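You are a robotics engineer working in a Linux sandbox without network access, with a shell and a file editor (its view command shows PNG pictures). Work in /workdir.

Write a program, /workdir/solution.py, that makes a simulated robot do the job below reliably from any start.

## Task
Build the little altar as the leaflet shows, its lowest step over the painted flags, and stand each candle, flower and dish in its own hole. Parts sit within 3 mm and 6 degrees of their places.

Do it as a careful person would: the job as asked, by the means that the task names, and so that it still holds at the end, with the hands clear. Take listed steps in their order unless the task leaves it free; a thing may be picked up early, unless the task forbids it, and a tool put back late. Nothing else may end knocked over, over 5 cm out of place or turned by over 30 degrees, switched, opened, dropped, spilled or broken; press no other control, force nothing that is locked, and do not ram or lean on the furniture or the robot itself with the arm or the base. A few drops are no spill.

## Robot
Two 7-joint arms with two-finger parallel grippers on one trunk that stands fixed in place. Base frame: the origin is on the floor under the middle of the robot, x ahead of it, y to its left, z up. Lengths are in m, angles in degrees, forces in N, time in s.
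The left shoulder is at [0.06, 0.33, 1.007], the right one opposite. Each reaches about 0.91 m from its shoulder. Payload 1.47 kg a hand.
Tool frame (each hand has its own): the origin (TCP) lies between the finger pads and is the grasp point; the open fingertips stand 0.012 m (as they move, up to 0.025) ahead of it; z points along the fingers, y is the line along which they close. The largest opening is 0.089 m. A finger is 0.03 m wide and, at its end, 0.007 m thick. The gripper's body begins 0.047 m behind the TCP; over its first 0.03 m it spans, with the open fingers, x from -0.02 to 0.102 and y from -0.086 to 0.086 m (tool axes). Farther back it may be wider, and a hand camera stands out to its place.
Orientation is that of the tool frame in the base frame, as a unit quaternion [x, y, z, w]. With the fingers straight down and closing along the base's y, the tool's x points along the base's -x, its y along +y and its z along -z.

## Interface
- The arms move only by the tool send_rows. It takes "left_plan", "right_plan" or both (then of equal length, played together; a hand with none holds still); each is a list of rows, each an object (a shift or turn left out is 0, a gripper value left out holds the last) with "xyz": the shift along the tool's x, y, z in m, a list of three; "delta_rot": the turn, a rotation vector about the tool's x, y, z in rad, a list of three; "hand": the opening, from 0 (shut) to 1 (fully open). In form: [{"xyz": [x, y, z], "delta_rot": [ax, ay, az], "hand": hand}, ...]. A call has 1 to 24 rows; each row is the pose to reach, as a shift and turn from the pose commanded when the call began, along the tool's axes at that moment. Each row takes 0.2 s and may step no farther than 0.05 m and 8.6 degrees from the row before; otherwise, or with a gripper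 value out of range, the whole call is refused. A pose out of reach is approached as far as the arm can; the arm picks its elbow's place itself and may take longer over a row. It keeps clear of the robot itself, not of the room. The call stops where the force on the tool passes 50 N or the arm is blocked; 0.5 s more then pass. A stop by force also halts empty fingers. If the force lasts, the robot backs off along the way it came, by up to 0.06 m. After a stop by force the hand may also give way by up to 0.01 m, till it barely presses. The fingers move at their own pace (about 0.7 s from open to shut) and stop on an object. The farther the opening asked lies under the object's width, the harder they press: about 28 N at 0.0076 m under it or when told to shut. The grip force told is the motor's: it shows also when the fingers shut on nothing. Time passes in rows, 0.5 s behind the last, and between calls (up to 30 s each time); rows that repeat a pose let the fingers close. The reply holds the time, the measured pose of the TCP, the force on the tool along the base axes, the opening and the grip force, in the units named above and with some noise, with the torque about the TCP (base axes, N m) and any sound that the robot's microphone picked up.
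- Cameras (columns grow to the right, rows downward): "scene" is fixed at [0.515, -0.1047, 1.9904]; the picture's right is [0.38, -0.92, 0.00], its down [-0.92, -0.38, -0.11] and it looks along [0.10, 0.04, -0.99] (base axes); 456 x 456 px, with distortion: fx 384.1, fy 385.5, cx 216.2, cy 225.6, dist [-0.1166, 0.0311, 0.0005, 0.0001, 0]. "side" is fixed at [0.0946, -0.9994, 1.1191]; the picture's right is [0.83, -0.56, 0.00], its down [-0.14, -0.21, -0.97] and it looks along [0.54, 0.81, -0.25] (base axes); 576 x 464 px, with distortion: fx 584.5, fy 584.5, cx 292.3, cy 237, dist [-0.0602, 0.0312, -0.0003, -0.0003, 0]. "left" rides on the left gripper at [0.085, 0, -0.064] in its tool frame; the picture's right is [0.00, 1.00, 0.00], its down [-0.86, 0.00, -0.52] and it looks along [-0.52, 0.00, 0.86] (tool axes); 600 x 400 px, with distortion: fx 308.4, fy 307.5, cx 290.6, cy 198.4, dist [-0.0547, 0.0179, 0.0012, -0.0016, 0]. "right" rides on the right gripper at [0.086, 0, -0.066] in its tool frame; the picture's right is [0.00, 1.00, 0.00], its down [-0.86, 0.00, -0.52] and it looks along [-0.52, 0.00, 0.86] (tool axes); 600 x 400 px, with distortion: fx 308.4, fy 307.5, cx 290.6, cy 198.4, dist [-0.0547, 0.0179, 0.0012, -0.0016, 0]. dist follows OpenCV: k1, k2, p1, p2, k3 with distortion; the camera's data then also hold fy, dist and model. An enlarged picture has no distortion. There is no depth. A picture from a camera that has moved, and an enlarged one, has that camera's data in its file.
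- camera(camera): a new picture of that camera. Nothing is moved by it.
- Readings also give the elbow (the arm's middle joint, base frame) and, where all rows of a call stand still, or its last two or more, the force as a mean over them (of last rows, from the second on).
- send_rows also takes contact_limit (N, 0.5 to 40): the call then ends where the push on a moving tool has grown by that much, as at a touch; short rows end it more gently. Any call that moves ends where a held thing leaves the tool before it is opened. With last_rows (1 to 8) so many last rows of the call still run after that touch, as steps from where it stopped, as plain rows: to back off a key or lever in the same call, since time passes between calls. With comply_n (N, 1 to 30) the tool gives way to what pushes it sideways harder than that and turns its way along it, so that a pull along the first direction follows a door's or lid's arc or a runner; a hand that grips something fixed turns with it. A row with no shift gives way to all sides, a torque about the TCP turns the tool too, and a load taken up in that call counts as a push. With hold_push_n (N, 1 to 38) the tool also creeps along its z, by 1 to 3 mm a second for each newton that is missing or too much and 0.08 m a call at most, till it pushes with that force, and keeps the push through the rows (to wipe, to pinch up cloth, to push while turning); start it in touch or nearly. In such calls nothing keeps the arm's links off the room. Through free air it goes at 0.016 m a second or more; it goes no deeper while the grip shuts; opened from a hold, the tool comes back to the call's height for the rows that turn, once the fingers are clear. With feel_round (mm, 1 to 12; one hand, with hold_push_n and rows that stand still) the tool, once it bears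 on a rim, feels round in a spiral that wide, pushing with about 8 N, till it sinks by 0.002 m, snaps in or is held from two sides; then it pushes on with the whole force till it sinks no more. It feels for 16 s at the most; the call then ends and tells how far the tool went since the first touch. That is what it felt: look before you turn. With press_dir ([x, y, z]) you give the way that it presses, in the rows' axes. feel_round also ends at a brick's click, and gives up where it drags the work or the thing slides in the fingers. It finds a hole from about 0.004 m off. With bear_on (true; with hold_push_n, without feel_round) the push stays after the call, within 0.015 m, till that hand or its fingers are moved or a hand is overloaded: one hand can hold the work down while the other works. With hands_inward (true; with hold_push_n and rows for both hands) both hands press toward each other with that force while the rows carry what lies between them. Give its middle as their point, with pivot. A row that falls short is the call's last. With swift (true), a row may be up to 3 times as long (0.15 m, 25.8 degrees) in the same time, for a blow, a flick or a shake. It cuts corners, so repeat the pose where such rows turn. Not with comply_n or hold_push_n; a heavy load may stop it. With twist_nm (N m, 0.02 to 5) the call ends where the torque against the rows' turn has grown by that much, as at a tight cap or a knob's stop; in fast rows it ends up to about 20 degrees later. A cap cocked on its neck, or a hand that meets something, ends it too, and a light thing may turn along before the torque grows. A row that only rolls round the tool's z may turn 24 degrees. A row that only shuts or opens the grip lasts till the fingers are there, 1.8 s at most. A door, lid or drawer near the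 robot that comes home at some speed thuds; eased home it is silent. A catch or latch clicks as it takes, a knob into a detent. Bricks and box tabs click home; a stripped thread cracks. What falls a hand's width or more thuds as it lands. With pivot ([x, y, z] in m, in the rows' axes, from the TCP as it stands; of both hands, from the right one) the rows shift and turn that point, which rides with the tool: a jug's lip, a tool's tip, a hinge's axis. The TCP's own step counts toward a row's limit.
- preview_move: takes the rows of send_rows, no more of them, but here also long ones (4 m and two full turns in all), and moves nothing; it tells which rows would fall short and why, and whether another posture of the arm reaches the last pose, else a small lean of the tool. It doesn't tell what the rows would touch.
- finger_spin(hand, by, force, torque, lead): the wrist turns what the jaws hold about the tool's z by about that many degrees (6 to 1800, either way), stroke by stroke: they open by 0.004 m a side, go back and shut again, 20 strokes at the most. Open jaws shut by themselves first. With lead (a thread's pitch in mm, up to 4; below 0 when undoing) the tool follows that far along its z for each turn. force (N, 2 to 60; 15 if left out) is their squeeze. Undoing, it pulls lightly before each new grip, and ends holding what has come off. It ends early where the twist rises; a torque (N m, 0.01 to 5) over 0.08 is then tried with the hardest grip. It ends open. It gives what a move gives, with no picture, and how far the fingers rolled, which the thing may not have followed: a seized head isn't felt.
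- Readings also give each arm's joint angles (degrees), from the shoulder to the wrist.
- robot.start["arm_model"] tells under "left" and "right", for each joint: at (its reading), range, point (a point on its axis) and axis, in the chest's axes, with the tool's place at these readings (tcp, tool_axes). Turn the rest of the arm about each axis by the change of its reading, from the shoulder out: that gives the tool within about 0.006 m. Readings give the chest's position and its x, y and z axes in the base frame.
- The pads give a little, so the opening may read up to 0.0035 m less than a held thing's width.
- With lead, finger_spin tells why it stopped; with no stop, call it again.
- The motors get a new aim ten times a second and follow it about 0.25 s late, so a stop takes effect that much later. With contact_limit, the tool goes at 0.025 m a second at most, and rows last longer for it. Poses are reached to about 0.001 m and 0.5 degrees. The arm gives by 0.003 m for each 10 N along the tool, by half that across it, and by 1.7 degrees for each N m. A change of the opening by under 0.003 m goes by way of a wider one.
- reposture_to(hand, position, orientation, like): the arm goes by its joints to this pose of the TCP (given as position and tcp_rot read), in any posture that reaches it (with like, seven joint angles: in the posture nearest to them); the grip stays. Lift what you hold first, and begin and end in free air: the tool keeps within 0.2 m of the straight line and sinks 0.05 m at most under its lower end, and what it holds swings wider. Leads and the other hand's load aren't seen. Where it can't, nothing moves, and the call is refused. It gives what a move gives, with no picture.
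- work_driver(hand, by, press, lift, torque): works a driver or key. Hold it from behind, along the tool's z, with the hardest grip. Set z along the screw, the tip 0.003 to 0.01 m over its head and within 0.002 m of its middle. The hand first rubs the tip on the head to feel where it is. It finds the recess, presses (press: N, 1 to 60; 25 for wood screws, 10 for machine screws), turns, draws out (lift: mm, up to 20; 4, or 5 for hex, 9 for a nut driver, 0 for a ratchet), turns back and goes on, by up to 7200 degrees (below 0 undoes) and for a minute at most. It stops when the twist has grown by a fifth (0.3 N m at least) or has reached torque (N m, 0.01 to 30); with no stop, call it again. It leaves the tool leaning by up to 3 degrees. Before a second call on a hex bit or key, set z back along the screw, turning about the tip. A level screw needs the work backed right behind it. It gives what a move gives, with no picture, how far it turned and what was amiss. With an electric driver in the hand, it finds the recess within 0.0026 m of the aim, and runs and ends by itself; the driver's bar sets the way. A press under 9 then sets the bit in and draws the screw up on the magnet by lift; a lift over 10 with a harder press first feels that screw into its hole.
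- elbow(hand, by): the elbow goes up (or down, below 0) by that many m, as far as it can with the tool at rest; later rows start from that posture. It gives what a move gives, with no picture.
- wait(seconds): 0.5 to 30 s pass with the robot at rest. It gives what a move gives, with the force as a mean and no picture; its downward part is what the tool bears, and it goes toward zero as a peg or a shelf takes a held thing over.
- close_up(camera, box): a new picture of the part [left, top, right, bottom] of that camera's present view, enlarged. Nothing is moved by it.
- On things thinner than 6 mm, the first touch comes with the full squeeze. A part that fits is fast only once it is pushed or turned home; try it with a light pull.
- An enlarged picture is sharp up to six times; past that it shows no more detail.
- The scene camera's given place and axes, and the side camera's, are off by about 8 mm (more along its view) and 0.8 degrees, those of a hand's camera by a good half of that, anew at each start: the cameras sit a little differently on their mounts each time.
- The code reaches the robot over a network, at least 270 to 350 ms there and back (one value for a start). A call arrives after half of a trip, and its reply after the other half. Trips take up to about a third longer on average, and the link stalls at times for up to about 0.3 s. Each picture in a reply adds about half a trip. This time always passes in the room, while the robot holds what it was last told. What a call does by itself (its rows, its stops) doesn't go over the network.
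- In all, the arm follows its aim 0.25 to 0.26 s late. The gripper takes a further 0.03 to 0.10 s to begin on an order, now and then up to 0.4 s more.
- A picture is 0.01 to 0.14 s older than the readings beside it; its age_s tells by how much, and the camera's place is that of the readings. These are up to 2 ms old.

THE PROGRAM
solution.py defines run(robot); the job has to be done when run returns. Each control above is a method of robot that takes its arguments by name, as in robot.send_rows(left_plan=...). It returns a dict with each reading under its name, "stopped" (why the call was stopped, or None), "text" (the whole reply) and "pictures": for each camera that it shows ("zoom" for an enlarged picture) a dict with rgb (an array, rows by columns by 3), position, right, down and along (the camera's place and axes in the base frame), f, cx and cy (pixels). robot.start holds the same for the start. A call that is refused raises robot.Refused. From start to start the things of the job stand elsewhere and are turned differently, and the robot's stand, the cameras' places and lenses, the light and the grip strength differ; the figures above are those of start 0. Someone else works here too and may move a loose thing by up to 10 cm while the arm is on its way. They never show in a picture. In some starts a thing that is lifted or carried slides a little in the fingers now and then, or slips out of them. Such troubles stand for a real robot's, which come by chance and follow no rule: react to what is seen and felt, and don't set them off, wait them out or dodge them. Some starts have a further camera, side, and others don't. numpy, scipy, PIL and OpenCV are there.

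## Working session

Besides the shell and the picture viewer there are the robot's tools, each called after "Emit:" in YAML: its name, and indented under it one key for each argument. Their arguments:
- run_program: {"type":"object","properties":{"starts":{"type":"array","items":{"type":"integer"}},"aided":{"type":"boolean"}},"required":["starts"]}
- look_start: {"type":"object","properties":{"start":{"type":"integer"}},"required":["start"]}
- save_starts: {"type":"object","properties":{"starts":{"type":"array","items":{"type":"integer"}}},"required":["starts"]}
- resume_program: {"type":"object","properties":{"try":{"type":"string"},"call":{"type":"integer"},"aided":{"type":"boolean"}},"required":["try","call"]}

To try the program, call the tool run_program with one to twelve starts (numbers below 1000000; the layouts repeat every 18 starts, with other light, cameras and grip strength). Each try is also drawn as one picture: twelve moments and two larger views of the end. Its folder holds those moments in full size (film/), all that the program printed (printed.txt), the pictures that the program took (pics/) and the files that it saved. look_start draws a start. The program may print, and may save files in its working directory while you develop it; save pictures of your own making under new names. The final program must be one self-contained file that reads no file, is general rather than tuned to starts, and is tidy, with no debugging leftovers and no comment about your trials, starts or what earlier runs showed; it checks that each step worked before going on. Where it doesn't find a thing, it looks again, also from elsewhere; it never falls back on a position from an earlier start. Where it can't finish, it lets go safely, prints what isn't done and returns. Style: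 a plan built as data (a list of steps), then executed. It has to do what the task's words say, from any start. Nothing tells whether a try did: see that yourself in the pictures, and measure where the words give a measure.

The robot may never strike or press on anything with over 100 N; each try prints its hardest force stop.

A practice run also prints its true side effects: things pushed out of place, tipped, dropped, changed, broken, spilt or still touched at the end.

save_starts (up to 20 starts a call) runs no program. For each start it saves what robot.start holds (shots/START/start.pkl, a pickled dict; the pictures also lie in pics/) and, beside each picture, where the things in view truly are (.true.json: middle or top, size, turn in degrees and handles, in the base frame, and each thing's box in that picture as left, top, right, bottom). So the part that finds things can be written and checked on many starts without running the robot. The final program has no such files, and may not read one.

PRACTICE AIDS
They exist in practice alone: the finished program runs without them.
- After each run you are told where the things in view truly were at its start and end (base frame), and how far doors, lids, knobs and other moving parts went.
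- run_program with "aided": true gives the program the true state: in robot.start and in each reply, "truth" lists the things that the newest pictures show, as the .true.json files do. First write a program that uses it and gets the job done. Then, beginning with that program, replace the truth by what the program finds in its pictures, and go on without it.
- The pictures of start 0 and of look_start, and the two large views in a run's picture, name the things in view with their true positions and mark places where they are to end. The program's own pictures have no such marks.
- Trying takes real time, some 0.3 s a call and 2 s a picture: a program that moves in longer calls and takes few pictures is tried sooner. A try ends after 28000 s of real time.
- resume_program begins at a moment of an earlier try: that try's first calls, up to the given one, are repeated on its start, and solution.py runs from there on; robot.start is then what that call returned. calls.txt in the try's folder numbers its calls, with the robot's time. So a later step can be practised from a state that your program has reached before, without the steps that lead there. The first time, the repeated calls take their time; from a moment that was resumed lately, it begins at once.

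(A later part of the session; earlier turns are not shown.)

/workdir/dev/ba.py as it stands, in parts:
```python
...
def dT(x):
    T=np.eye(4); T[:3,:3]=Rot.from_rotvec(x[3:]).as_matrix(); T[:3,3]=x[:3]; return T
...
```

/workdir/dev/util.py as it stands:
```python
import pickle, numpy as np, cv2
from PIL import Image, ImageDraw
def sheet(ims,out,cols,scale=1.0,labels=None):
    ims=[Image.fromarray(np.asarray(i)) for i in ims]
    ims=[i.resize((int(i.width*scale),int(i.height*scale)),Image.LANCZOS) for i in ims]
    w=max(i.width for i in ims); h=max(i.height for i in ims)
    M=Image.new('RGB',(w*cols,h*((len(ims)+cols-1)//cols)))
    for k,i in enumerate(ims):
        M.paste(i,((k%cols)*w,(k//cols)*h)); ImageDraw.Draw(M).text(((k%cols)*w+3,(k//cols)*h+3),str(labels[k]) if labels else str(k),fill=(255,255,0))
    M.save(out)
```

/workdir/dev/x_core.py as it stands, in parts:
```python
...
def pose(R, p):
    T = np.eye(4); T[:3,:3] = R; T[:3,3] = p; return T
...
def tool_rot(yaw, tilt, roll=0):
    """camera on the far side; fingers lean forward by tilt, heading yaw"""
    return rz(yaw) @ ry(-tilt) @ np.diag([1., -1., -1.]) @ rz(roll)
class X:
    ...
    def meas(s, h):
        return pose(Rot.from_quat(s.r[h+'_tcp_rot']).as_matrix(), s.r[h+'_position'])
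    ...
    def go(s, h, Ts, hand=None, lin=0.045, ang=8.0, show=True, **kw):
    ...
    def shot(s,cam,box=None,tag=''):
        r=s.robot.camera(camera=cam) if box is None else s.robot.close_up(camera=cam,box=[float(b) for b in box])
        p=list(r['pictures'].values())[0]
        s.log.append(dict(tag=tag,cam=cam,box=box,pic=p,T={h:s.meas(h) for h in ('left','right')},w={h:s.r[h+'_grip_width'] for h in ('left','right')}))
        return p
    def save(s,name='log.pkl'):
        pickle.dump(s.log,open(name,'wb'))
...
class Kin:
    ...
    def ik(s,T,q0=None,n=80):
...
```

```bash
cd /workdir; cat >> dev/x_core.py <<'EOF'
def setup(robot):
    x=X(robot); x.K={h:Kin(robot.start['arm_model'][h],np.array(robot.start['chest position'])) for h in ('left','right')}
    return x
def jump(x,h,T,q0=None):
    q,e=x.K[h].ik(T,q0)
    x.r=x.robot.reposture_to(hand=h,position=T[:3,3].tolist(),orientation=Rot.from_matrix(T[:3,:3]).as_quat().tolist(),like=np.degrees(q).tolist())
    x.cmd[h]=T
    print('jump',h,'t',x.r['clock'],np.degrees(q).round(0),x.r[h+'_joint angles'],((x.meas(h)[:3,3]-T[:3,3])*1e3).round(1),x.r['stopped'] or '')
def sh(T,d): 
    T=T.copy(); T[:3,3]+=d; return T
def base(x): return [(t['centre'],t['yaw']) for t in x.robot.camera(camera='scene')['truth'] if t['name']=='altar base']
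EOF
cat > dev/e3.py <<'EOF'
def run(robot):
    x=setup(robot)
    r=robot.preview_move(right_plan=[{'xyz':[-0.3,0,0]},{'xyz':[-0.6,0,0]}]); print(r['text'][:600]); print([k for k in r])
    jump(x,'left',pose(tool_rot(0,10),[0.5,0.3,1.05]))
    jump(x,'right',pose(tool_rot(0,10),[0.5,-0.3,1.05]))
    for i in range(4):
        x.r=robot.wait(seconds=0.5); print(x.r['right_position'],x.r['right_tcp_rot'],x.r['right_contact_force'],x.r['right_ft_torque'])
    T=pose(tool_rot(20,25),[0.764,-0.029,0.80])
    x.go('right',[sh(T,[0,0,.15]),T],hand=0.0)
    x.go('right',sh(T,[0,0,-.04]),lin=0.004,contact_limit=8); print(x.r['text'][-500:])
    T=x.cmd['right']
    x.go('right',sh(T,[0,0,-.004]))
    T=x.cmd['right']
    for i in range(1,5):
        x.go('right',sh(T,[0.018*i,0,0]),lin=0.004); print(base(x))
    x.go('right',sh(x.cmd['right'],[0,0,.1]))
EOF
cat dev/x_core.py dev/e3.py > solution.py
```

```text
(no output)
```

Emit:
run_program:
  starts: [0]
  aided: true

```text
start 0: the program ran to its end; ended at 30 s after 19 calls; force stops 0; side effects: none; picture: runs/006_start0/film.png
truly, at the start (base frame, m): altar base middle [0.764, -0.029, 0.751], turned -91.0 degrees; stepped side middle [0.845, -0.272, 0.8], turned -90.0 degrees; stepped side middle [0.845, -0.328, 0.8], turned -90.0 degrees; altar step middle [0.723, 0.167, 0.756], turned 0.0 degrees; altar step middle [0.741, 0.369, 0.756], turned 5.0 degrees; altar step middle [0.776, 0.261, 0.756], turned 2.0 degrees; wooden cross middle [0.695, -0.32, 0.799], turned -90.0 degrees; arch post middle [0.645, -0.27, 0.791], turned -90.0 degrees; potted marigold middle [0.695, -0.27, 0.772], turned -90.0 degrees; altar candle middle [0.645, -0.32, 0.773], turned -90.0 degrees; altar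 candle middle [0.595, -0.32, 0.773], turned -90.0 degrees; gourd bowl middle [0.592, 0.076, 0.753], turned -71.0 degrees; arch post middle [0.645, -0.37, 0.791], turned -90.0 degrees; potted marigold middle [0.695, -0.37, 0.772], turned -90.0 degrees; altar candle middle [0.595, -0.27, 0.773], turned -90.0 degrees; altar candle middle [0.595, -0.37, 0.773], turned -90.0 degrees
truly, at the end (base frame, m): altar base middle [0.766, -0.029, 0.751], turned -91.0 degrees; stepped side middle [0.845, -0.272, 0.8], turned -90.0 degrees; stepped side middle [0.845, -0.328, 0.8], turned -90.0 degrees; altar step middle [0.723, 0.167, 0.756], turned 0.0 degrees; altar step middle [0.741, 0.369, 0.756], turned 5.0 degrees; altar step middle [0.776, 0.261, 0.756], turned 2.0 degrees; wooden cross middle [0.695, -0.32, 0.799], turned -90.0 degrees; arch post middle [0.645, -0.27, 0.791], turned -90.0 degrees; potted marigold middle [0.695, -0.27, 0.772], turned -90.0 degrees; altar candle middle [0.645, -0.32, 0.773], turned -90.0 degrees; altar candle middle [0.595, -0.32, 0.773], turned -90.0 degrees; gourd bowl middle [0.592, 0.076, 0.753], turned -71.0 degrees; arch post middle [0.645, -0.37, 0.791], turned -90.0 degrees; potted marigold middle [0.695, -0.37, 0.772], turned -90.0 degrees; altar candle middle [0.595, -0.27, 0.773], turned -90.0 degrees; altar candle middle [0.595, -0.37, 0.773], turned -90.0 degrees
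4999, -0.3002, 1.0499] [0.996, 0.0, 0.086, 0.001] [1.6, 0.8, -1.1] [-0.01, -0.01, 0.01]
[0.4999, -0.3002, 1.0499] [0.996, 0.0, 0.086, 0.001] [-0.9, 0.4, 0.7] [-0.02, -0.02, -0.03]
[0.4999, -0.3002, 1.0499] [0.996, 0.0, 0.086, 0.001] [-0.1, -0.5, -0.7] [0.02, 0.02, 0.04]
right t 16.3 at [0.7626, -0.0298, 0.8003] err mm [-1.4 -0.8  0.3] deg [ 0.03 -0.02  0.08] F [-0.9, 1.0, 0.1] w 0.0 q [18.4, 55.0, 7.1, 71.5, -13.0, 29.1, 11.3] 
right t 18.2 at [0.7639, -0.0294, 0.7902] err mm [-0.1 -0.4 30.2] deg [ 0.03 -0.02  0.08] F [-1.0, 0.0, 1.1] w 0.0 q [18.6, 56.4, 6.8, 70.7, -13.0, 28.5, 11.3] stopped in row 6 (right hand): the force on the tool changed by as much as was asked; the commanded pose now lies on the row's line, as far along as the tool got
que: [-0.05, 0.0, -0.04]
right_grip_width: 0.0
right_grip_force: 19.2
right_joint angles: [18.6, 56.4, 6.8, 70.7, -13.0, 28.5, 11.3]
right_elbow: [0.3177, -0.2386, 1.1248]
right joints allow a turn about the tool's z of: [190.0, -210.0]
chest position: [-0.0, 0.0001, 1.007]
chest axes: [[1.0, 0.0, 0.0], [0.0, 1.0, 0.0], [0.0, 0.0, 1.0]]
stopped in row 6 (right hand): the force on the tool changed by as much as was asked; the commanded pose now lies on the row's line, as far along as the tool got
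right t 19.2 at [0.7635, -0.0293, 0.7901] err mm [-0.4  0.1  3.9] deg [ 0.06  0.37 -0.01] F [0.1, 0.3, 5.2] w 0.0 q [18.6, 56.2, 6.8, 71.3, -13.1, 27.9, 11.4] 
right t 21.1 at [0.7819, -0.0283, 0.7904] err mm [0.  1.1 4.2] deg [-0.02  0.    0.11] F [-3.2, -0.4, 7.6] w 0.0 q [18.4, 60.8, 7.3, 62.7, -12.4, 32.1, 9.8] 
[([0.765, -0.029, 0.751], -91.0)]
right t 23.3 at [0.7982, -0.0287, 0.7903] err mm [-1.7  0.7  4.1] deg [ 0.11 -0.09  0.14] F [-6.0, -0.8, 9.4] w 0.0 q [18.3, 65.6, 7.7, 53.7, -11.7, 36.4, 8.1] 
[([0.765, -0.029, 0.751], -91.0)]
right t 25.6 at [0.8166, -0.0299, 0.7903] err mm [-1.3 -0.5  4.1] deg [-0.01 -0.11  0.11] F [-5.5, -1.2, 7.8] w 0.0 q [18.7, 73.2, 8.1, 39.6, -11.0, 42.8, 6.0] 
[([0.766, -0.029, 0.751], -91.0)]
OUT OF REACH ['right hand out of reach, approached as far as the arm can: row 3 (row 3: the arm is stretched; short by 0.004 m and 0.0 degrees)']
right t 27.4 at [0.8244, -0.0307, 0.7904] err mm [-11.5  -1.3   4.2] deg [-0.01 -0.11  0.11] F [-5.6, -0.5, 9.3] w 0.0 q [19.9, 82.0, 7.8, 23.1, -9.7, 50.2, 4.0] 
[([0.766, -0.029, 0.751], -91.0)]
right t 29.6 at [0.8209, -0.0305, 0.8861] err mm [-3.5  0.2 -4.3] deg [-0.01  0.24 -0.14] F [-0.4, -0.6, 0.1] w 0.0 q [21.0, 70.8, 2.4, 28.1, -3.4, 56.0, 2.7]
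```

```bash
cd /workdir; head -c 2200 runs/006_start0/printed.txt
```

```text
right hand would fall short: row 2 (row 2: the arm is stretched; short by 0.277 m and 0.0 degrees; no clear posture reaches the last pose from here)
['stopped', 'text', 'right hand would fall short', 'truth', 'pictures']
jump left t 4.1 [  4. -15.  -0. 122.  -1.  63.   5.] [4.9, -15.4, -0.7, 122.1, -0.8, 63.3, 4.5] [-0.3  0.6 -0.3] 
jump right t 7.6 [  4. -15.  -0. 122.  -1.  63.   5.] [2.2, -15.3, 1.9, 121.9, -0.4, 63.6, 4.1] [-0.2  0.3 -0.2] 
[0.4999, -0.3002, 1.0499] [0.996, 0.0, 0.086, 0.001] [0.1, -0.4, 0.2] [-0.02, -0.01, 0.01]
[0.4999, -0.3002, 1.0499] [0.996, 0.0, 0.086, 0.001] [1.6, 0.8, -1.1] [-0.01, -0.01, 0.01]
[0.4999, -0.3002, 1.0499] [0.996, 0.0, 0.086, 0.001] [-0.9, 0.4, 0.7] [-0.02, -0.02, -0.03]
[0.4999, -0.3002, 1.0499] [0.996, 0.0, 0.086, 0.001] [-0.1, -0.5, -0.7] [0.02, 0.02, 0.04]
right t 16.3 at [0.7626, -0.0298, 0.8003] err mm [-1.4 -0.8  0.3] deg [ 0.03 -0.02  0.08] F [-0.9, 1.0, 0.1] w 0.0 q [18.4, 55.0, 7.1, 71.5, -13.0, 29.1, 11.3] 
right t 18.2 at [0.7639, -0.0294, 0.7902] err mm [-0.1 -0.4 30.2] deg [ 0.03 -0.02  0.08] F [-1.0, 0.0, 1.1] w 0.0 q [18.6, 56.4, 6.8, 70.7, -13.0, 28.5, 11.3] stopped in row 6 (right hand): the force on the tool changed by as much as was asked; the commanded pose now lies on the row's line, as far along as the tool got
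que: [-0.05, 0.0, -0.04]
right_grip_width: 0.0
right_grip_force: 19.2
right_joint angles: [18.6, 56.4, 6.8, 70.7, -13.0, 28.5, 11.3]
right_elbow: [0.3177, -0.2386, 1.1248]
right joints allow a turn about the tool's z of: [190.0, -210.0]
chest position: [-0.0, 0.0001, 1.007]
chest axes: [[1.0, 0.0, 0.0], [0.0, 1.0, 0.0], [0.0, 0.0, 1.0]]
stopped in row 6 (right hand): the force on the tool changed by as much as was asked; the commanded pose now lies on the row's line, as far along as the tool got
right t 19.2 at [0.7635, -0.0293, 0.7901] err mm [-0.4  0.1  3.9] deg [ 0.06  0.37 -0.01] F [0.1, 0.3, 5.2] w 0.0 q [18.6, 56.2, 6.8, 71.3, -13.1, 27.9, 11.4] 
right t 21.1 at [0.7819, -0.0283, 0.7904] err mm [0.  1.1 4.2] deg [-0.02  0.    0.11] F [-3.2, -0.4, 7.6] w 0.0 q [18.4, 60.8, 7.3, 62.7, -12.4, 32.1, 9.8] 
[([0.765, -0.029, 0.751], -91.0)]
right t 23.3 at [0.7982, -0.0287, 0.7903] err mm [
```

```bash
cd /workdir
python3 - <<'EOF'
import json,numpy as np
def bp(f,uv,z):
    p=json.load(open(f)); d=np.array(p['along'])+np.array(p['right'])*(uv[0]-p['cx'])/p['f']+np.array(p['down'])*(uv[1]-p['cy'])/p['f']
    return (np.array(p['position'])+d*(z-p['position'][2])/d[2]).round(4)
f='/workdir/runs/002_start0/pics/005_zoom.json'
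print('arch',bp(f,(304,220),.75),bp(f,(313,415),.75),bp(f,(326,322),.82),'candle ref (.595,-.37)',bp(f,(221,344),.798))
f='/workdir/runs/002_start0/pics/007_zoom.json'
print('bowl ref(.592,.076)',bp(f,(57,336),.766),'pot',bp(f,(165,389),.77),bp(f,(235,399),.766))
EOF
```

```text
arch [ 0.7963 -0.408   0.75  ] [ 0.5782 -0.5018  0.75  ] [ 0.6794 -0.456   0.82  ] candle ref (.595,-.37) [ 0.6113 -0.3581  0.798 ]
bowl ref(.592,.076) [0.6011 0.089  0.766 ] pot [ 0.5937 -0.0227  0.77  ] [ 0.6101 -0.0856  0.766 ]
```

```bash
cd /workdir; cat >> dev/x_core.py <<'EOF'
def zoom(x,cam,P,size,tag=''):
    if cam in ('left','right'):
        T=x.meas(cam); R=T[:3,:3]@np.array([[0,1,0],[-.8554,0,-.518],[-.518,0,.8554]]).T; c=T[:3,3]+T[:3,:3]@np.array([.0855,0,-.065]); p=x.robot.start['pictures'][cam]
    else:
        p=x.robot.start['pictures'][cam]; R=np.array([p['right'],p['down'],p['along']]).T; c=p['position']
    H,W=p['rgb'].shape[:2]
    q=R.T@(np.array(P)-c); u=p['cx']+p['f']*q[0]/q[2]; v=p['cy']+p['f']*q[1]/q[2]
    w=min(W,max(W/6,size/q[2]*p['f'])); hh=w*H/W
    u=np.clip(u,w/2,W-w/2); v=np.clip(v,hh/2,H-hh/2)
    return x.shot(cam,[u-w/2,v-hh/2,u+w/2,v+hh/2],tag)
def grip(x,h,w):
    x.r=x.robot.send_rows(**{h+'_plan':[{'hand':min(1,w/0.089)}]*2}); return x.r[h+'_grip_width']
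EOF
cat > dev/e4.py <<'EOF'
def run(robot):
    x=setup(robot); h='right'
    jump(x,'left',pose(tool_rot(0,10),[0.45,0.35,1.05]))
    home=pose(tool_rot(0,10),[0.5,-0.4,1.05]); jump(x,h,home)
    S=robot.start['pictures']['side']; C=np.array(S['position'])
    P=np.array([0.36,-0.66,1.10]); hd=np.degrees(np.arctan2(*(P-C)[1::-1]))
    x.go(h,pose(tool_rot(hd-90,0),P))
    for yaw in (hd-90,hd):
        x.go(h,pose(tool_rot(yaw,0),P))
        for w in (0.089,0.04,0.012):
            grip(x,h,w); zoom(x,'side',P+[0,0,.06],0.27,f'grip{w}')
    jobs=[('candle',[.595,-.37,.797],0,0,.03,0),('cross',[.695,-.32,.848],0,10,.03,0),('post',[.645,-.37,.825],0,0,.035,0),('marigold',[.695,-.37,.80],0,10,.045,0),
          ('side',[.853,-.328,.822],0,30,.03,0),('arch',[.672,-.467,.815],23,10,.05,0),('bowl',[.599,-.098,.768],0,0,.06,0),('pot',[.584,-.035,.768],30,0,.056,0)]
    for name,p,yaw,tilt,w,_ in jobs:
        jump(x,h,home)
        T=pose(tool_rot(yaw,tilt),p); up=sh(T,[0,0,.16])
        x.go(h,[up,sh(T,[0,0,.05])],hand=w/.089,show=False)
        x.go(h,T,lin=0.01,contact_limit=6)
        if x.r['stopped']: x.go(h,up); continue
        print(name,'width',grip(x,h,0),x.r[h+'_grip_force'],x.r[h+'_contact_force'])
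        x.shot(h,tag=name+' own')
        x.go(h,sh(T,[0,0,.02]),lin=0.005,show=False)
        x.go(h,up,show=False)
        big=name in('side','arch')
        for y in (hd-90,hd):
            x.go(h,pose(tool_rot(y,tilt),P+[0,0,.05]),show=False)
            zoom(x,'side',P+[0,0,.05-(.02 if name!='cross' else .05)],0.3 if big else .16 if name in('cross','post') else .1,name)
        print('  force',robot.wait(seconds=2)[h+'_contact_force'])
        if name=='arch':
            x.go(h,pose(tool_rot(hd-90,60),P+[0,0,.0]),show=False); zoom(x,'side',P,0.3,name)
        x.go(h,[pose(tool_rot(yaw,tilt),[.5,-.45,1.05]),up,sh(T,[0,0,.025])],show=False)
        x.go(h,sh(T,[0,0,-.002]),lin=0.005,contact_limit=5)
        grip(x,h,w); x.go(h,up,show=False)
        x.save()
EOF
cat dev/x_core.py dev/e4.py > solution.py
```

```text
(no output)
```

Emit:
run_program:
  starts: [0]
  aided: true

```text
start 0: the program ran to its end; ended at 257 s after 123 calls; force stops 0; side effects: none; picture: runs/007_start0/film.png
truly, at the start (base frame, m): altar base middle [0.764, -0.029, 0.751], turned -91.0 degrees; stepped side middle [0.845, -0.272, 0.8], turned -90.0 degrees; stepped side middle [0.845, -0.328, 0.8], turned -90.0 degrees; altar step middle [0.723, 0.167, 0.756], turned 0.0 degrees; altar step middle [0.741, 0.369, 0.756], turned 5.0 degrees; altar step middle [0.776, 0.261, 0.756], turned 2.0 degrees; wooden cross middle [0.695, -0.32, 0.799], turned -90.0 degrees; arch post middle [0.645, -0.27, 0.791], turned -90.0 degrees; potted marigold middle [0.695, -0.27, 0.772], turned -90.0 degrees; altar candle middle [0.645, -0.32, 0.773], turned -90.0 degrees; altar candle middle [0.595, -0.32, 0.773], turned -90.0 degrees; gourd bowl middle [0.592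, 0.076, 0.753], turned -71.0 degrees; arch post middle [0.645, -0.37, 0.791], turned -90.0 degrees; potted marigold middle [0.695, -0.37, 0.772], turned -90.0 degrees; altar candle middle [0.595, -0.27, 0.773], turned -90.0 degrees; altar candle middle [0.595, -0.37, 0.773], turned -90.0 degrees
truly, at the end (base frame, m): altar base middle [0.764, -0.029, 0.751], turned -91.0 degrees; stepped side middle [0.845, -0.272, 0.8], turned -90.0 degrees; stepped side middle [0.845, -0.329, 0.8], turned -90.0 degrees; altar step middle [0.723, 0.167, 0.756], turned 0.0 degrees; altar step middle [0.741, 0.369, 0.756], turned 5.0 degrees; altar step middle [0.776, 0.261, 0.756], turned 2.0 degrees; wooden cross middle [0.695, -0.32, 0.799], turned -89.0 degrees; arch post middle [0.645, -0.27, 0.791], turned -90.0 degrees; potted marigold middle [0.695, -0.27, 0.772], turned -90.0 degrees; altar candle middle [0.645, -0.32, 0.773], turned -90.0 degrees; altar candle middle [0.595, -0.32, 0.773], turned -90.0 degrees; gourd bowl middle [0.592, 0.076, 0.753], turned -71.0 degrees; arch post middle [0.645, -0.369, 0.791], turned -90.0 degrees; potted marigold middle [0.695, -0.37, 0.772], turned -90.0 degrees; altar candle middle [0.595, -0.27, 0.773], turned -90.0 degrees; altar candle middle [0.595, -0.369, 0.773], turned -90.0 degrees
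d): the force on the tool changed by as much as was asked; the commanded pose now lies on the row's line, as far along as the tool got
right t 109.4 at [0.6938, -0.3678, 0.9591] err mm [-1.2  2.2 -0.9] deg [-0.25 -0.13  0.21] F [0.0, 0.4, 0.3] w 0.0442 q [-5.1, 25.1, 2.0, 87.7, -0.7, 57.3, -2.8] 
jump right t 111.2 [-10. -14.   0. 121.   2.  64. -11.] [-9.1, -14.5, -0.7, 121.2, 1.6, 63.3, -10.4] [-0.3 -0.5  0.3] 
right t 117.4 at [0.8535, -0.3281, 0.8219] err mm [ 0.5 -0.1 -0.1] deg [0.11 0.02 0.03] F [-0.2, 0.3, 0.1] w 0.0296 q [-0.9, 57.5, 1.5, 65.8, -2.0, 26.8, 1.1] 
side width 0.008 28.9 [-0.7, 0.0, 1.3]
  force [0.7, -0.1, -0.5]
right t 140.5 at [0.8529, -0.3286, 0.8222] err mm [-0.1 -0.6  2.2] deg [-0.11  0.13 -0.03] F [-0.4, -0.2, 3.8] w 0.008 q [3.7, 57.4, -5.5, 66.0, 7.9, 26.7, -4.2] 
jump right t 145.9 [-10. -14.   0. 121.   2.  64. -11.] [-9.0, -14.7, -0.8, 121.4, 1.7, 63.1, -10.5] [ 0.1 -0.2  0.2] 
right t 151.3 at [0.6728, -0.4677, 0.8156] err mm [ 0.8 -0.7  0.6] deg [ 0.1  -0.14  0.07] F [0.0, 0.1, 1.1] w 0.0505 q [-13.0, 34.9, -1.4, 96.3, 10.3, 41.3, -44.3] 
arch width 0.0081 27.9 [0.4, -0.1, 0.0]
  force [0.7, 0.2, 0.0]
right t 177.3 at [0.6728, -0.4667, 0.8153] err mm [0.8 0.3 2.3] deg [ 0.07  0.08 -0.16] F [-0.6, 0.3, 1.4] w 0.0081 q [-25.1, 35.6, 12.9, 96.7, -1.8, 40.5, -36.9] 
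jump right t 183.6 [-10. -14.   0. 121.   2.  64. -11.] [-10.0, -14.3, 0.1, 121.0, 2.0, 63.3, -10.7] [ 0.6 -0.1 -0.1] 
right t 190.2 at [0.6001, -0.0989, 0.768] err mm [ 1.1 -0.9  0. ] deg [ 0.11 -0.11  0.  ] F [0.0, 0.1, -0.3] w 0.0597 q [11.6, 38.0, 13.3, 98.9, -11.5, 44.5, 30.5] 
bowl width 0.0437 27.5 [-0.3, 0.1, 0.1]
  force [-0.3, -0.6, 0.0]
right t 215.1 at [0.5993, -0.0978, 0.768] err mm [0.3 0.2 2. ] deg [ 0.    0.11 -0.11] F [-1.8, 0.3, 2.3] w 0.0437 q [12.8, 37.8, 12.1, 99.1, -10.7, 44.1, 30.0] 
jump right t 220.7 [-10. -14.   0. 121.   2.  64. -11.] [-9.3, -14.3, -0.3, 120.9, 1.8, 63.5, -10.2] [0.6 0.9 0.1] 
right t 227.4 at [0.5841, -0.0349, 0.7688] err mm [0.1 0.1 0.8] deg [ 0.    0.   -0.02] F [-0.3, 0.2, -0.6] w 0.0561 q [16.6, 40.6, 15.3, 94.7, -13.7, 46.5, 7.8] 
pot width 0.0434 28.0 [0.0, -0.7, -0.5]
  force [0.8, -0.2, 0.2]
right t 253.2 at [0.5841, -0.0351, 0.7691] err mm [ 0.1 -0.1  3.1] deg [ 0.    0.   -0.13] F [0.2, 0.1, -0.1] w 0.0434 q [18.4, 40.2, 13.0, 94.9, -11.6, 46.3, 6.5] stopped in row 6 (right hand): the force on the tool changed by as much as was asked; the commanded pose now lies on the row's line, as far along as the tool got
```

```bash
cd /workdir; grep -v jump runs/007_start0/printed.txt | sed 's/ q \[.*\]//; s/deg \[[^]]*\]//' | cut -c1-150
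```

```text
right t 10.3 at [0.3605, -0.6592, 1.1017] err mm [0.5 0.8 1.7]  F [-0.5, 0.6, 0.3] w 0.0889 
right t 12.1 at [0.3605, -0.6592, 1.1017] err mm [0.5 0.8 1.7]  F [0.7, 0.1, 1.1] w 0.0889 
right t 21.1 at [0.3597, -0.6603, 1.0999] err mm [-0.3 -0.3 -0.1]  F [0.2, 0.6, -0.5] w 0.0113 
right t 35.1 at [0.5947, -0.3706, 0.7962] err mm [-0.3 -0.6 -0.8]  F [-0.9, 0.0, 0.5] w 0.0307 
candle width 0.0141 27.7 [0.1, 0.4, -0.1]
  force [0.1, 0.1, -0.7]
right t 56.2 at [0.5948, -0.3694, 0.7964] err mm [-0.2  0.6  1.4]  F [0.1, 0.7, 1.5] w 0.0141 
right t 66.3 at [0.6964, -0.3191, 0.8582] err mm [ 1.4  0.9 10.2]  F [-0.2, 0.4, 0.8] w 0.0298 stopped in row 6 (right hand): the force on the tool ch
right t 68.7 at [0.6926, -0.3209, 1.0059] err mm [-2.4 -0.9 -2.1]  F [0.0, 0.6, -0.4] w 0.0298 
right t 76.3 at [0.6448, -0.3701, 0.8266] err mm [-0.2 -0.1  1.6]  F [0.9, -0.7, 0.4] w 0.0345 
post width 0.0159 27.6 [-0.2, -0.8, -0.7]
  force [0.2, 0.2, 0.7]
right t 99.4 at [0.6449, -0.3695, 0.8264] err mm [-0.1  0.5  3.4]  F [0.0, 0.4, 0.9] w 0.0159 stopped in row 6 (right hand): the force on the tool cha
right t 107.9 at [0.6963, -0.3712, 0.8529] err mm [ 1.3 -1.2 52.9]  F [-1.2, 0.2, 2.0] w 0.0449 stopped in row 2 (right hand): the force on the tool c
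right t 109.4 at [0.6938, -0.3678, 0.9591] err mm [-1.2  2.2 -0.9]  F [0.0, 0.4, 0.3] w 0.0442 
right t 117.4 at [0.8535, -0.3281, 0.8219] err mm [ 0.5 -0.1 -0.1]  F [-0.2, 0.3, 0.1] w 0.0296 
side width 0.008 28.9 [-0.7, 0.0, 1.3]
  force [0.7, -0.1, -0.5]
right t 140.5 at [0.8529, -0.3286, 0.8222] err mm [-0.1 -0.6  2.2]  F [-0.4, -0.2, 3.8] w 0.008 
right t 151.3 at [0.6728, -0.4677, 0.8156] err mm [ 0.8 -0.7  0.6]  F [0.0, 0.1, 1.1] w 0.0505 
arch width 0.0081 27.9 [0.4, -0.1, 0.0]
  force [0.7, 0.2, 0.0]
right t 177.3 at [0.6728, -0.4667, 0.8153] err mm [0.8 0.3 2.3]  F [-0.6, 0.3, 1.4] w 0.0081 
right t 190.2 at [0.6001, -0.0989, 0.768] err mm [ 1.1 -0.9  0. ]  F [0.0, 0.1, -0.3] w 0.0597 
bowl width 0.0437 27.5 [-0.3, 0.1, 0.1]
  force [-0.3, -0.6, 0.0]
right t 215.1 at [0.5993, -0.0978, 0.768] err mm [0.3 0.2 2. ]  F [-1.8, 0.3, 2.3] w 0.0437 
right t 227.4 at [0.5841, -0.0349, 0.7688] err mm [0.1 0.1 0.8]  F [-0.3, 0.2, -0.6] w 0.0561 
pot width 0.0434 28.0 [0.0, -0.7, -0.5]
  force [0.8, -0.2, 0.2]
right t 253.2 at [0.5841, -0.0351, 0.7691] err mm [ 0.1 -0.1  3.1]  F [0.2, 0.1, -0.1] w 0.0434 stopped in row 6 (right hand): the force on the tool c
```

```bash
cd /workdir
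python3 - <<'EOF'
import sys; sys.path.insert(0,'/workdir/dev')
from util import *
L=pickle.load(open('/workdir/runs/007_start0/log.pkl','rb'))
print([(i,l['tag']) for i,l in enumerate(L)])
def br(a): return (255*(a/255.)**0.6).astype(np.uint8)
idx=[0,3,4,5]
sheet([br(L[i]['pic']['rgb']) for i in idx],'/workdir/v/a.png',2,1,idx)
idx=[7,10,13,16,20,23]
sheet([br(L[i]['pic']['rgb']) for i in idx],'/workdir/v/b.png',3,0.9,idx)
EOF
```

```text
[(0, 'grip0.089'), (1, 'grip0.04'), (2, 'grip0.012'), (3, 'grip0.089'), (4, 'grip0.04'), (5, 'grip0.012'), (6, 'candle own'), (7, 'candle'), (8, 'candle'), (9, 'post own'), (10, 'post'), (11, 'post'), (12, 'side own'), (13, 'side'), (14, 'side'), (15, 'arch own'), (16, 'arch'), (17, 'arch'), (18, 'arch'), (19, 'bowl own'), (20, 'bowl'), (21, 'bowl'), (22, 'pot own'), (23, 'pot'), (24, 'pot')]
```

View /workdir/v/a.png

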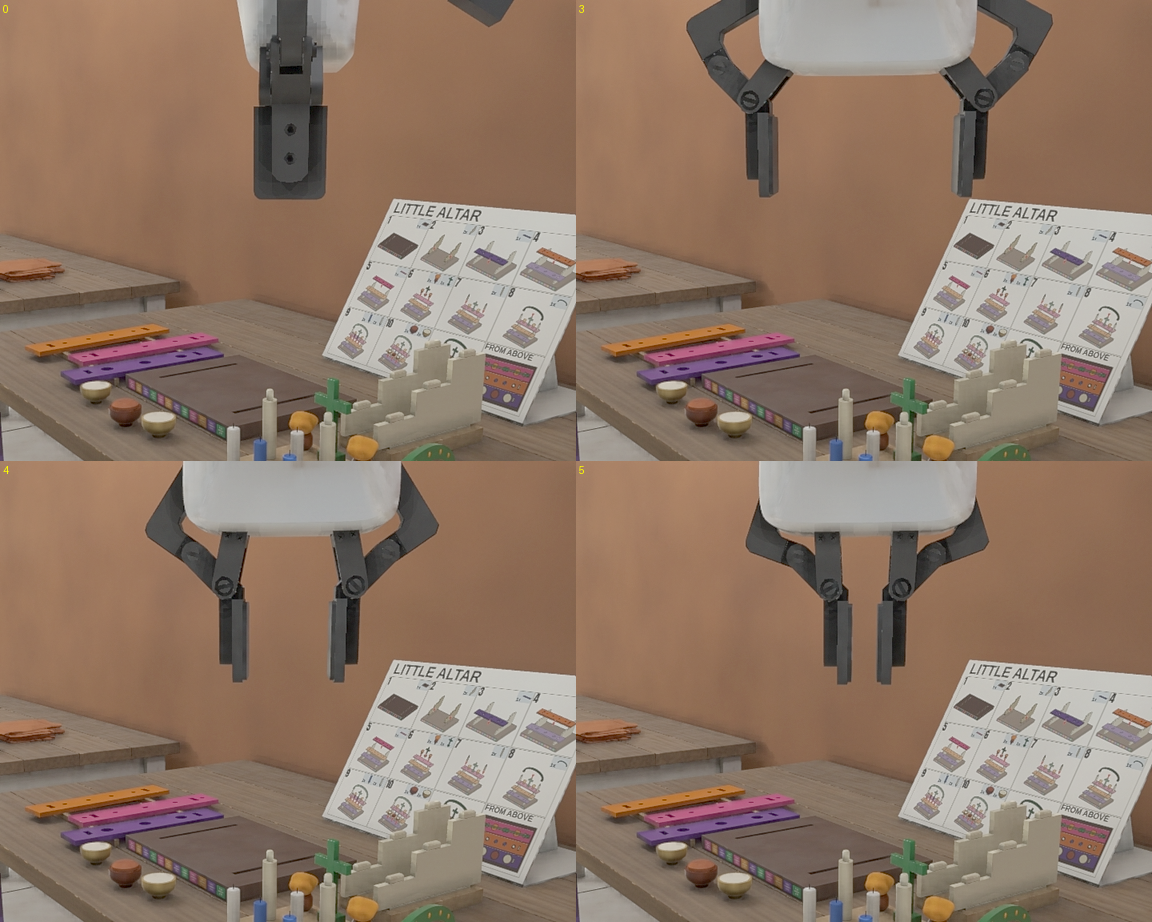

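View /workdir/v/b.png

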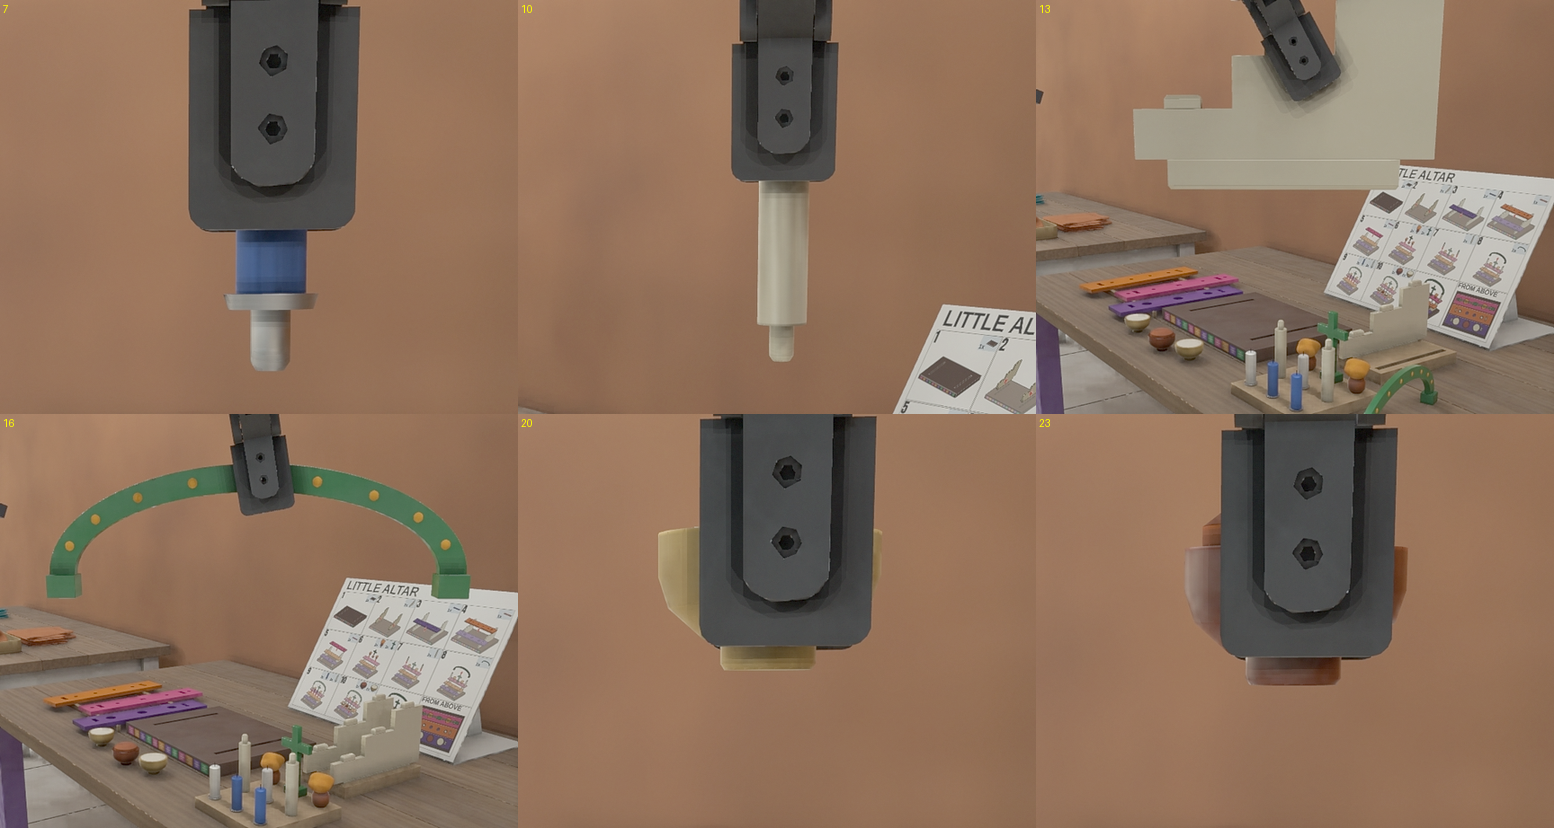

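```bash
cd /workdir; cat >> dev/util.py <<'EOF'
def proj(p,P,dT=None):
    R=np.array([p['right'],p['down'],p['along']]).T; c=np.array(p['position'])
    if dT is not None: c=c+R@dT[:3,3]; R=R@dT[:3,:3]
    q=(np.asarray(P)-c)@R; x=q[...,0]/q[...,2]; y=q[...,1]/q[...,2]
    if 'dist' in p:
        k1,k2,p1,p2,k3=p['dist']; r2=x*x+y*y; g=1+k1*r2+k2*r2*r2
        x,y=x*g+2*p1*x*y+p2*(r2+2*x*x),y*g+p1*(r2+2*y*y)+2*p2*x*y
    return np.stack([p['cx']+p['f']*x,p['cy']+p.get('fy',p['f'])*y],-1)
def rect(p,O,a,b,ra,rb,res,dT=None,grid=None):
    A,B=np.meshgrid(np.arange(*ra,res),np.arange(*rb,res))
    uv=proj(p,np.array(O)+A[...,None]*np.array(a)*1e-3+B[...,None]*np.array(b)*1e-3,dT).astype(np.float32)
    im=cv2.remap(p['rgb'],uv[...,0],uv[...,1],cv2.INTER_CUBIC)
    if grid:
        im=(255*(im/255.)**0.6).astype(np.uint8)
        for v in range(int(np.ceil(ra[0]/grid))*grid,int(ra[1]),grid):
            k=int(round((v-ra[0])/res)); im[::4,k]=(0,255,255); cv2.putText(im,str(v),(k+1,10),0,.35,(255,255,0))
        for v in range(int(np.ceil(rb[0]/grid))*grid,int(rb[1]),grid):
            k=int(round((v-rb[0])/res)); im[k,::4]=(0,255,255); cv2.putText(im,str(v),(1,k-1),0,.35,(255,255,0))
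    return im
EOF
python3 - <<'EOF'
import sys; sys.path.insert(0,'/workdir/dev')
from util import *
L=pickle.load(open('/workdir/runs/007_start0/log.pkl','rb'))
def R(i,ra,rb,res,grid=None):
    T=L[i]['T']['right']; p=L[i]['pic']; d=T[:3,3]-p['position']; a=np.array([d[1],-d[0],0]); a/=np.linalg.norm(a)
    return rect(p,T[:3,3],a,[0,0,-1],ra,rb,res,grid=grid)
ims=[R(i,(-28,28),(-30,62),0.14,10) for i in (8,11,21,24)]
sheet(ims,'/workdir/v/a.png',4)
a=R(13,(-110,100),(-60,90),0.28,20); b=R(16,(-140,140),(-30,120),0.28,20)
Image.fromarray(np.hstack([a,b])).save('/workdir/v/b.png')
EOF
```

```text
(no output)
```

View /workdir/v/a.png

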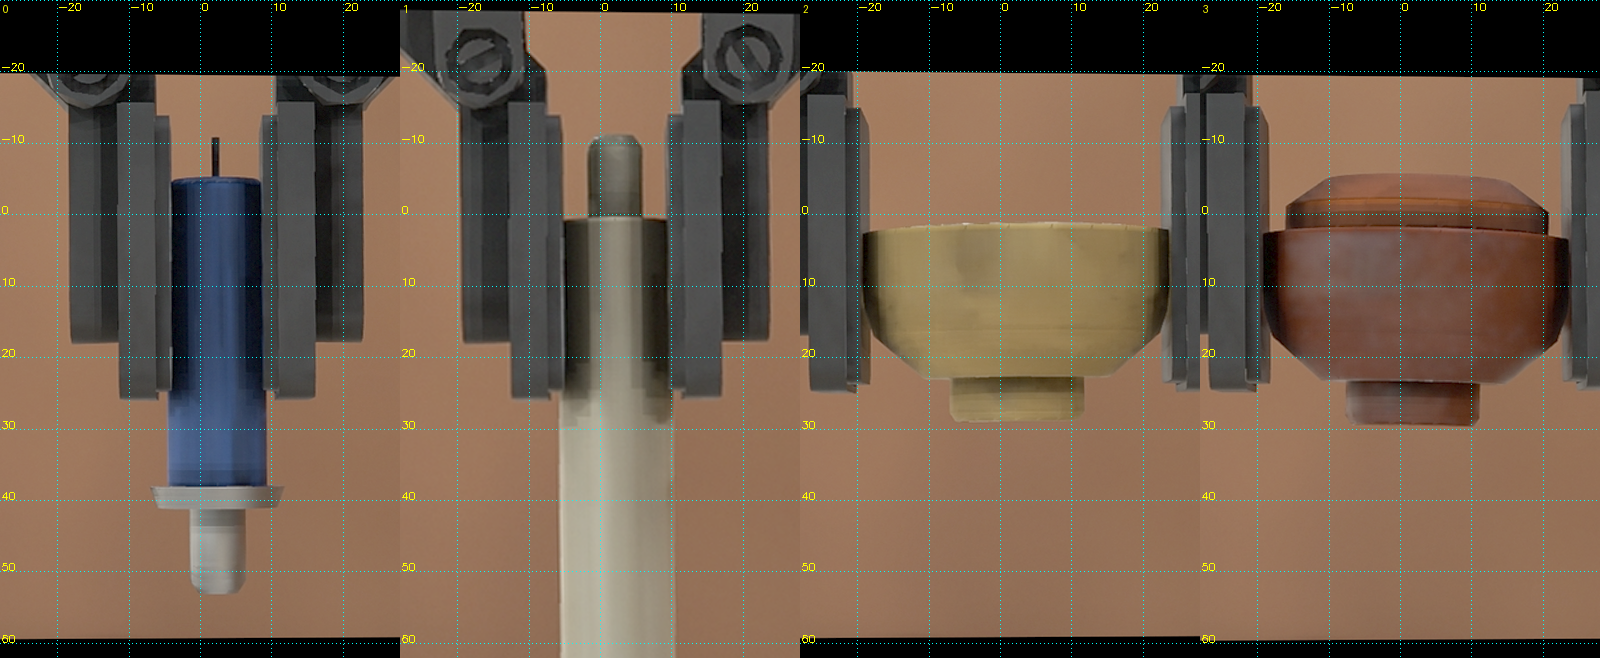

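View /workdir/v/b.png

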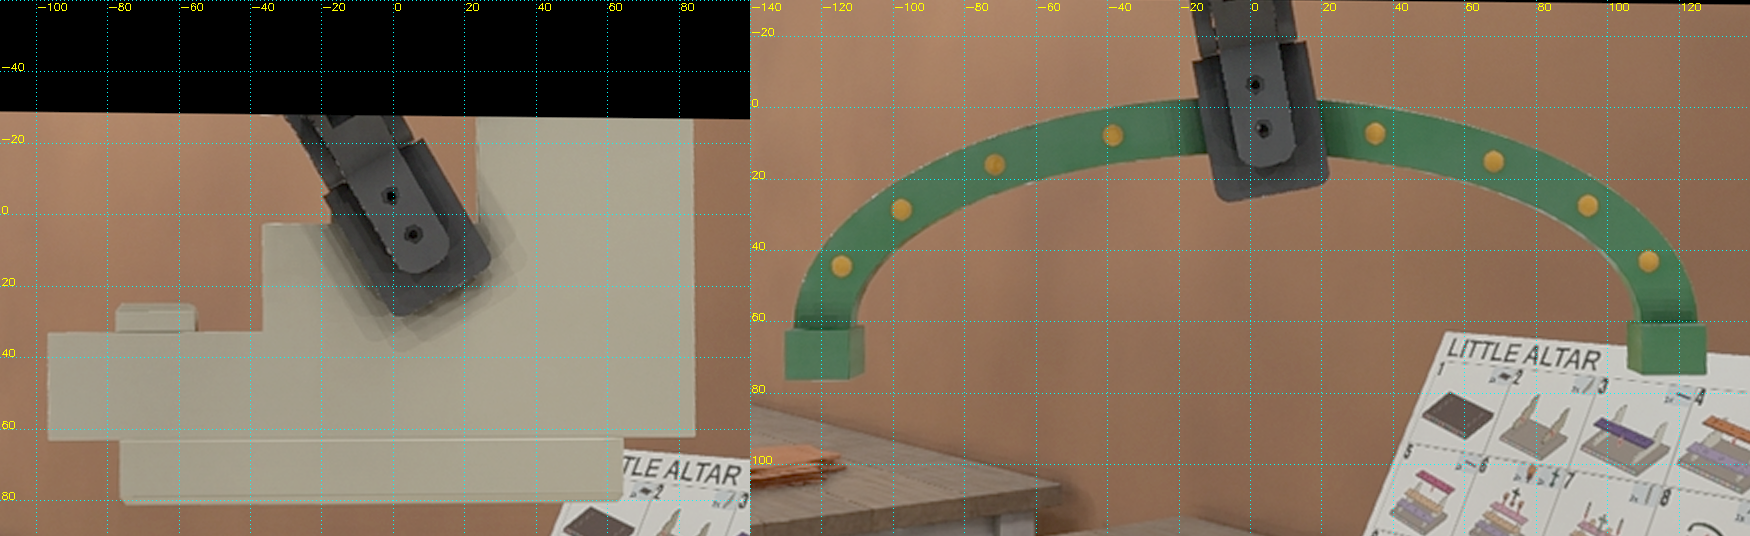

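```bash
cd /workdir
python3 - <<'EOF'
import sys; sys.path.insert(0,'/workdir/dev')
from util import *
L=pickle.load(open('/workdir/runs/007_start0/log.pkl','rb'))
idx=[6,9,12,15,19,22]
sheet([L[i]['pic']['rgb'] for i in idx],'/workdir/v/a.png',3,0.85,idx)
L=pickle.load(open('/workdir/runs/005_start0/log.pkl','rb'))
from ba import dT
D=dT(pickle.load(open('/workdir/runs/005_start0/cal.pkl','rb'))['left'])
p=L[0]['pic']
def meas(c,yaw,z,ra,rb,thr,pp=p):
    a=np.array([np.cos(np.radians(yaw)),np.sin(np.radians(yaw)),0]); b=np.array([a[1],-a[0],0])
    im=rect(pp,[*c,z],a,b,ra,rb,0.25,D)
    return im
ims=[meas(c,y,.76,(-145,145),(-35,35),0) for c,y in (([.741,.369],5),([.776,.261],2),([.723,.167],0))]
ims.append(meas([.7657,.071],-1,.762,(-145,145),(-35,35),0))
im=np.vstack(ims); im=(255*(im/255.)**0.7).astype(np.uint8)
for v in range(-140,141,20):
    k=int((v+145)/.25); im[::4,k]=(0,255,255); cv2.putText(im,str(v),(k+1,10),0,.35,(255,255,0))
Image.fromarray(im[::1]).resize((1160,840)).save('/workdir/v/b.png')
EOF
```

```text
(no output)
```

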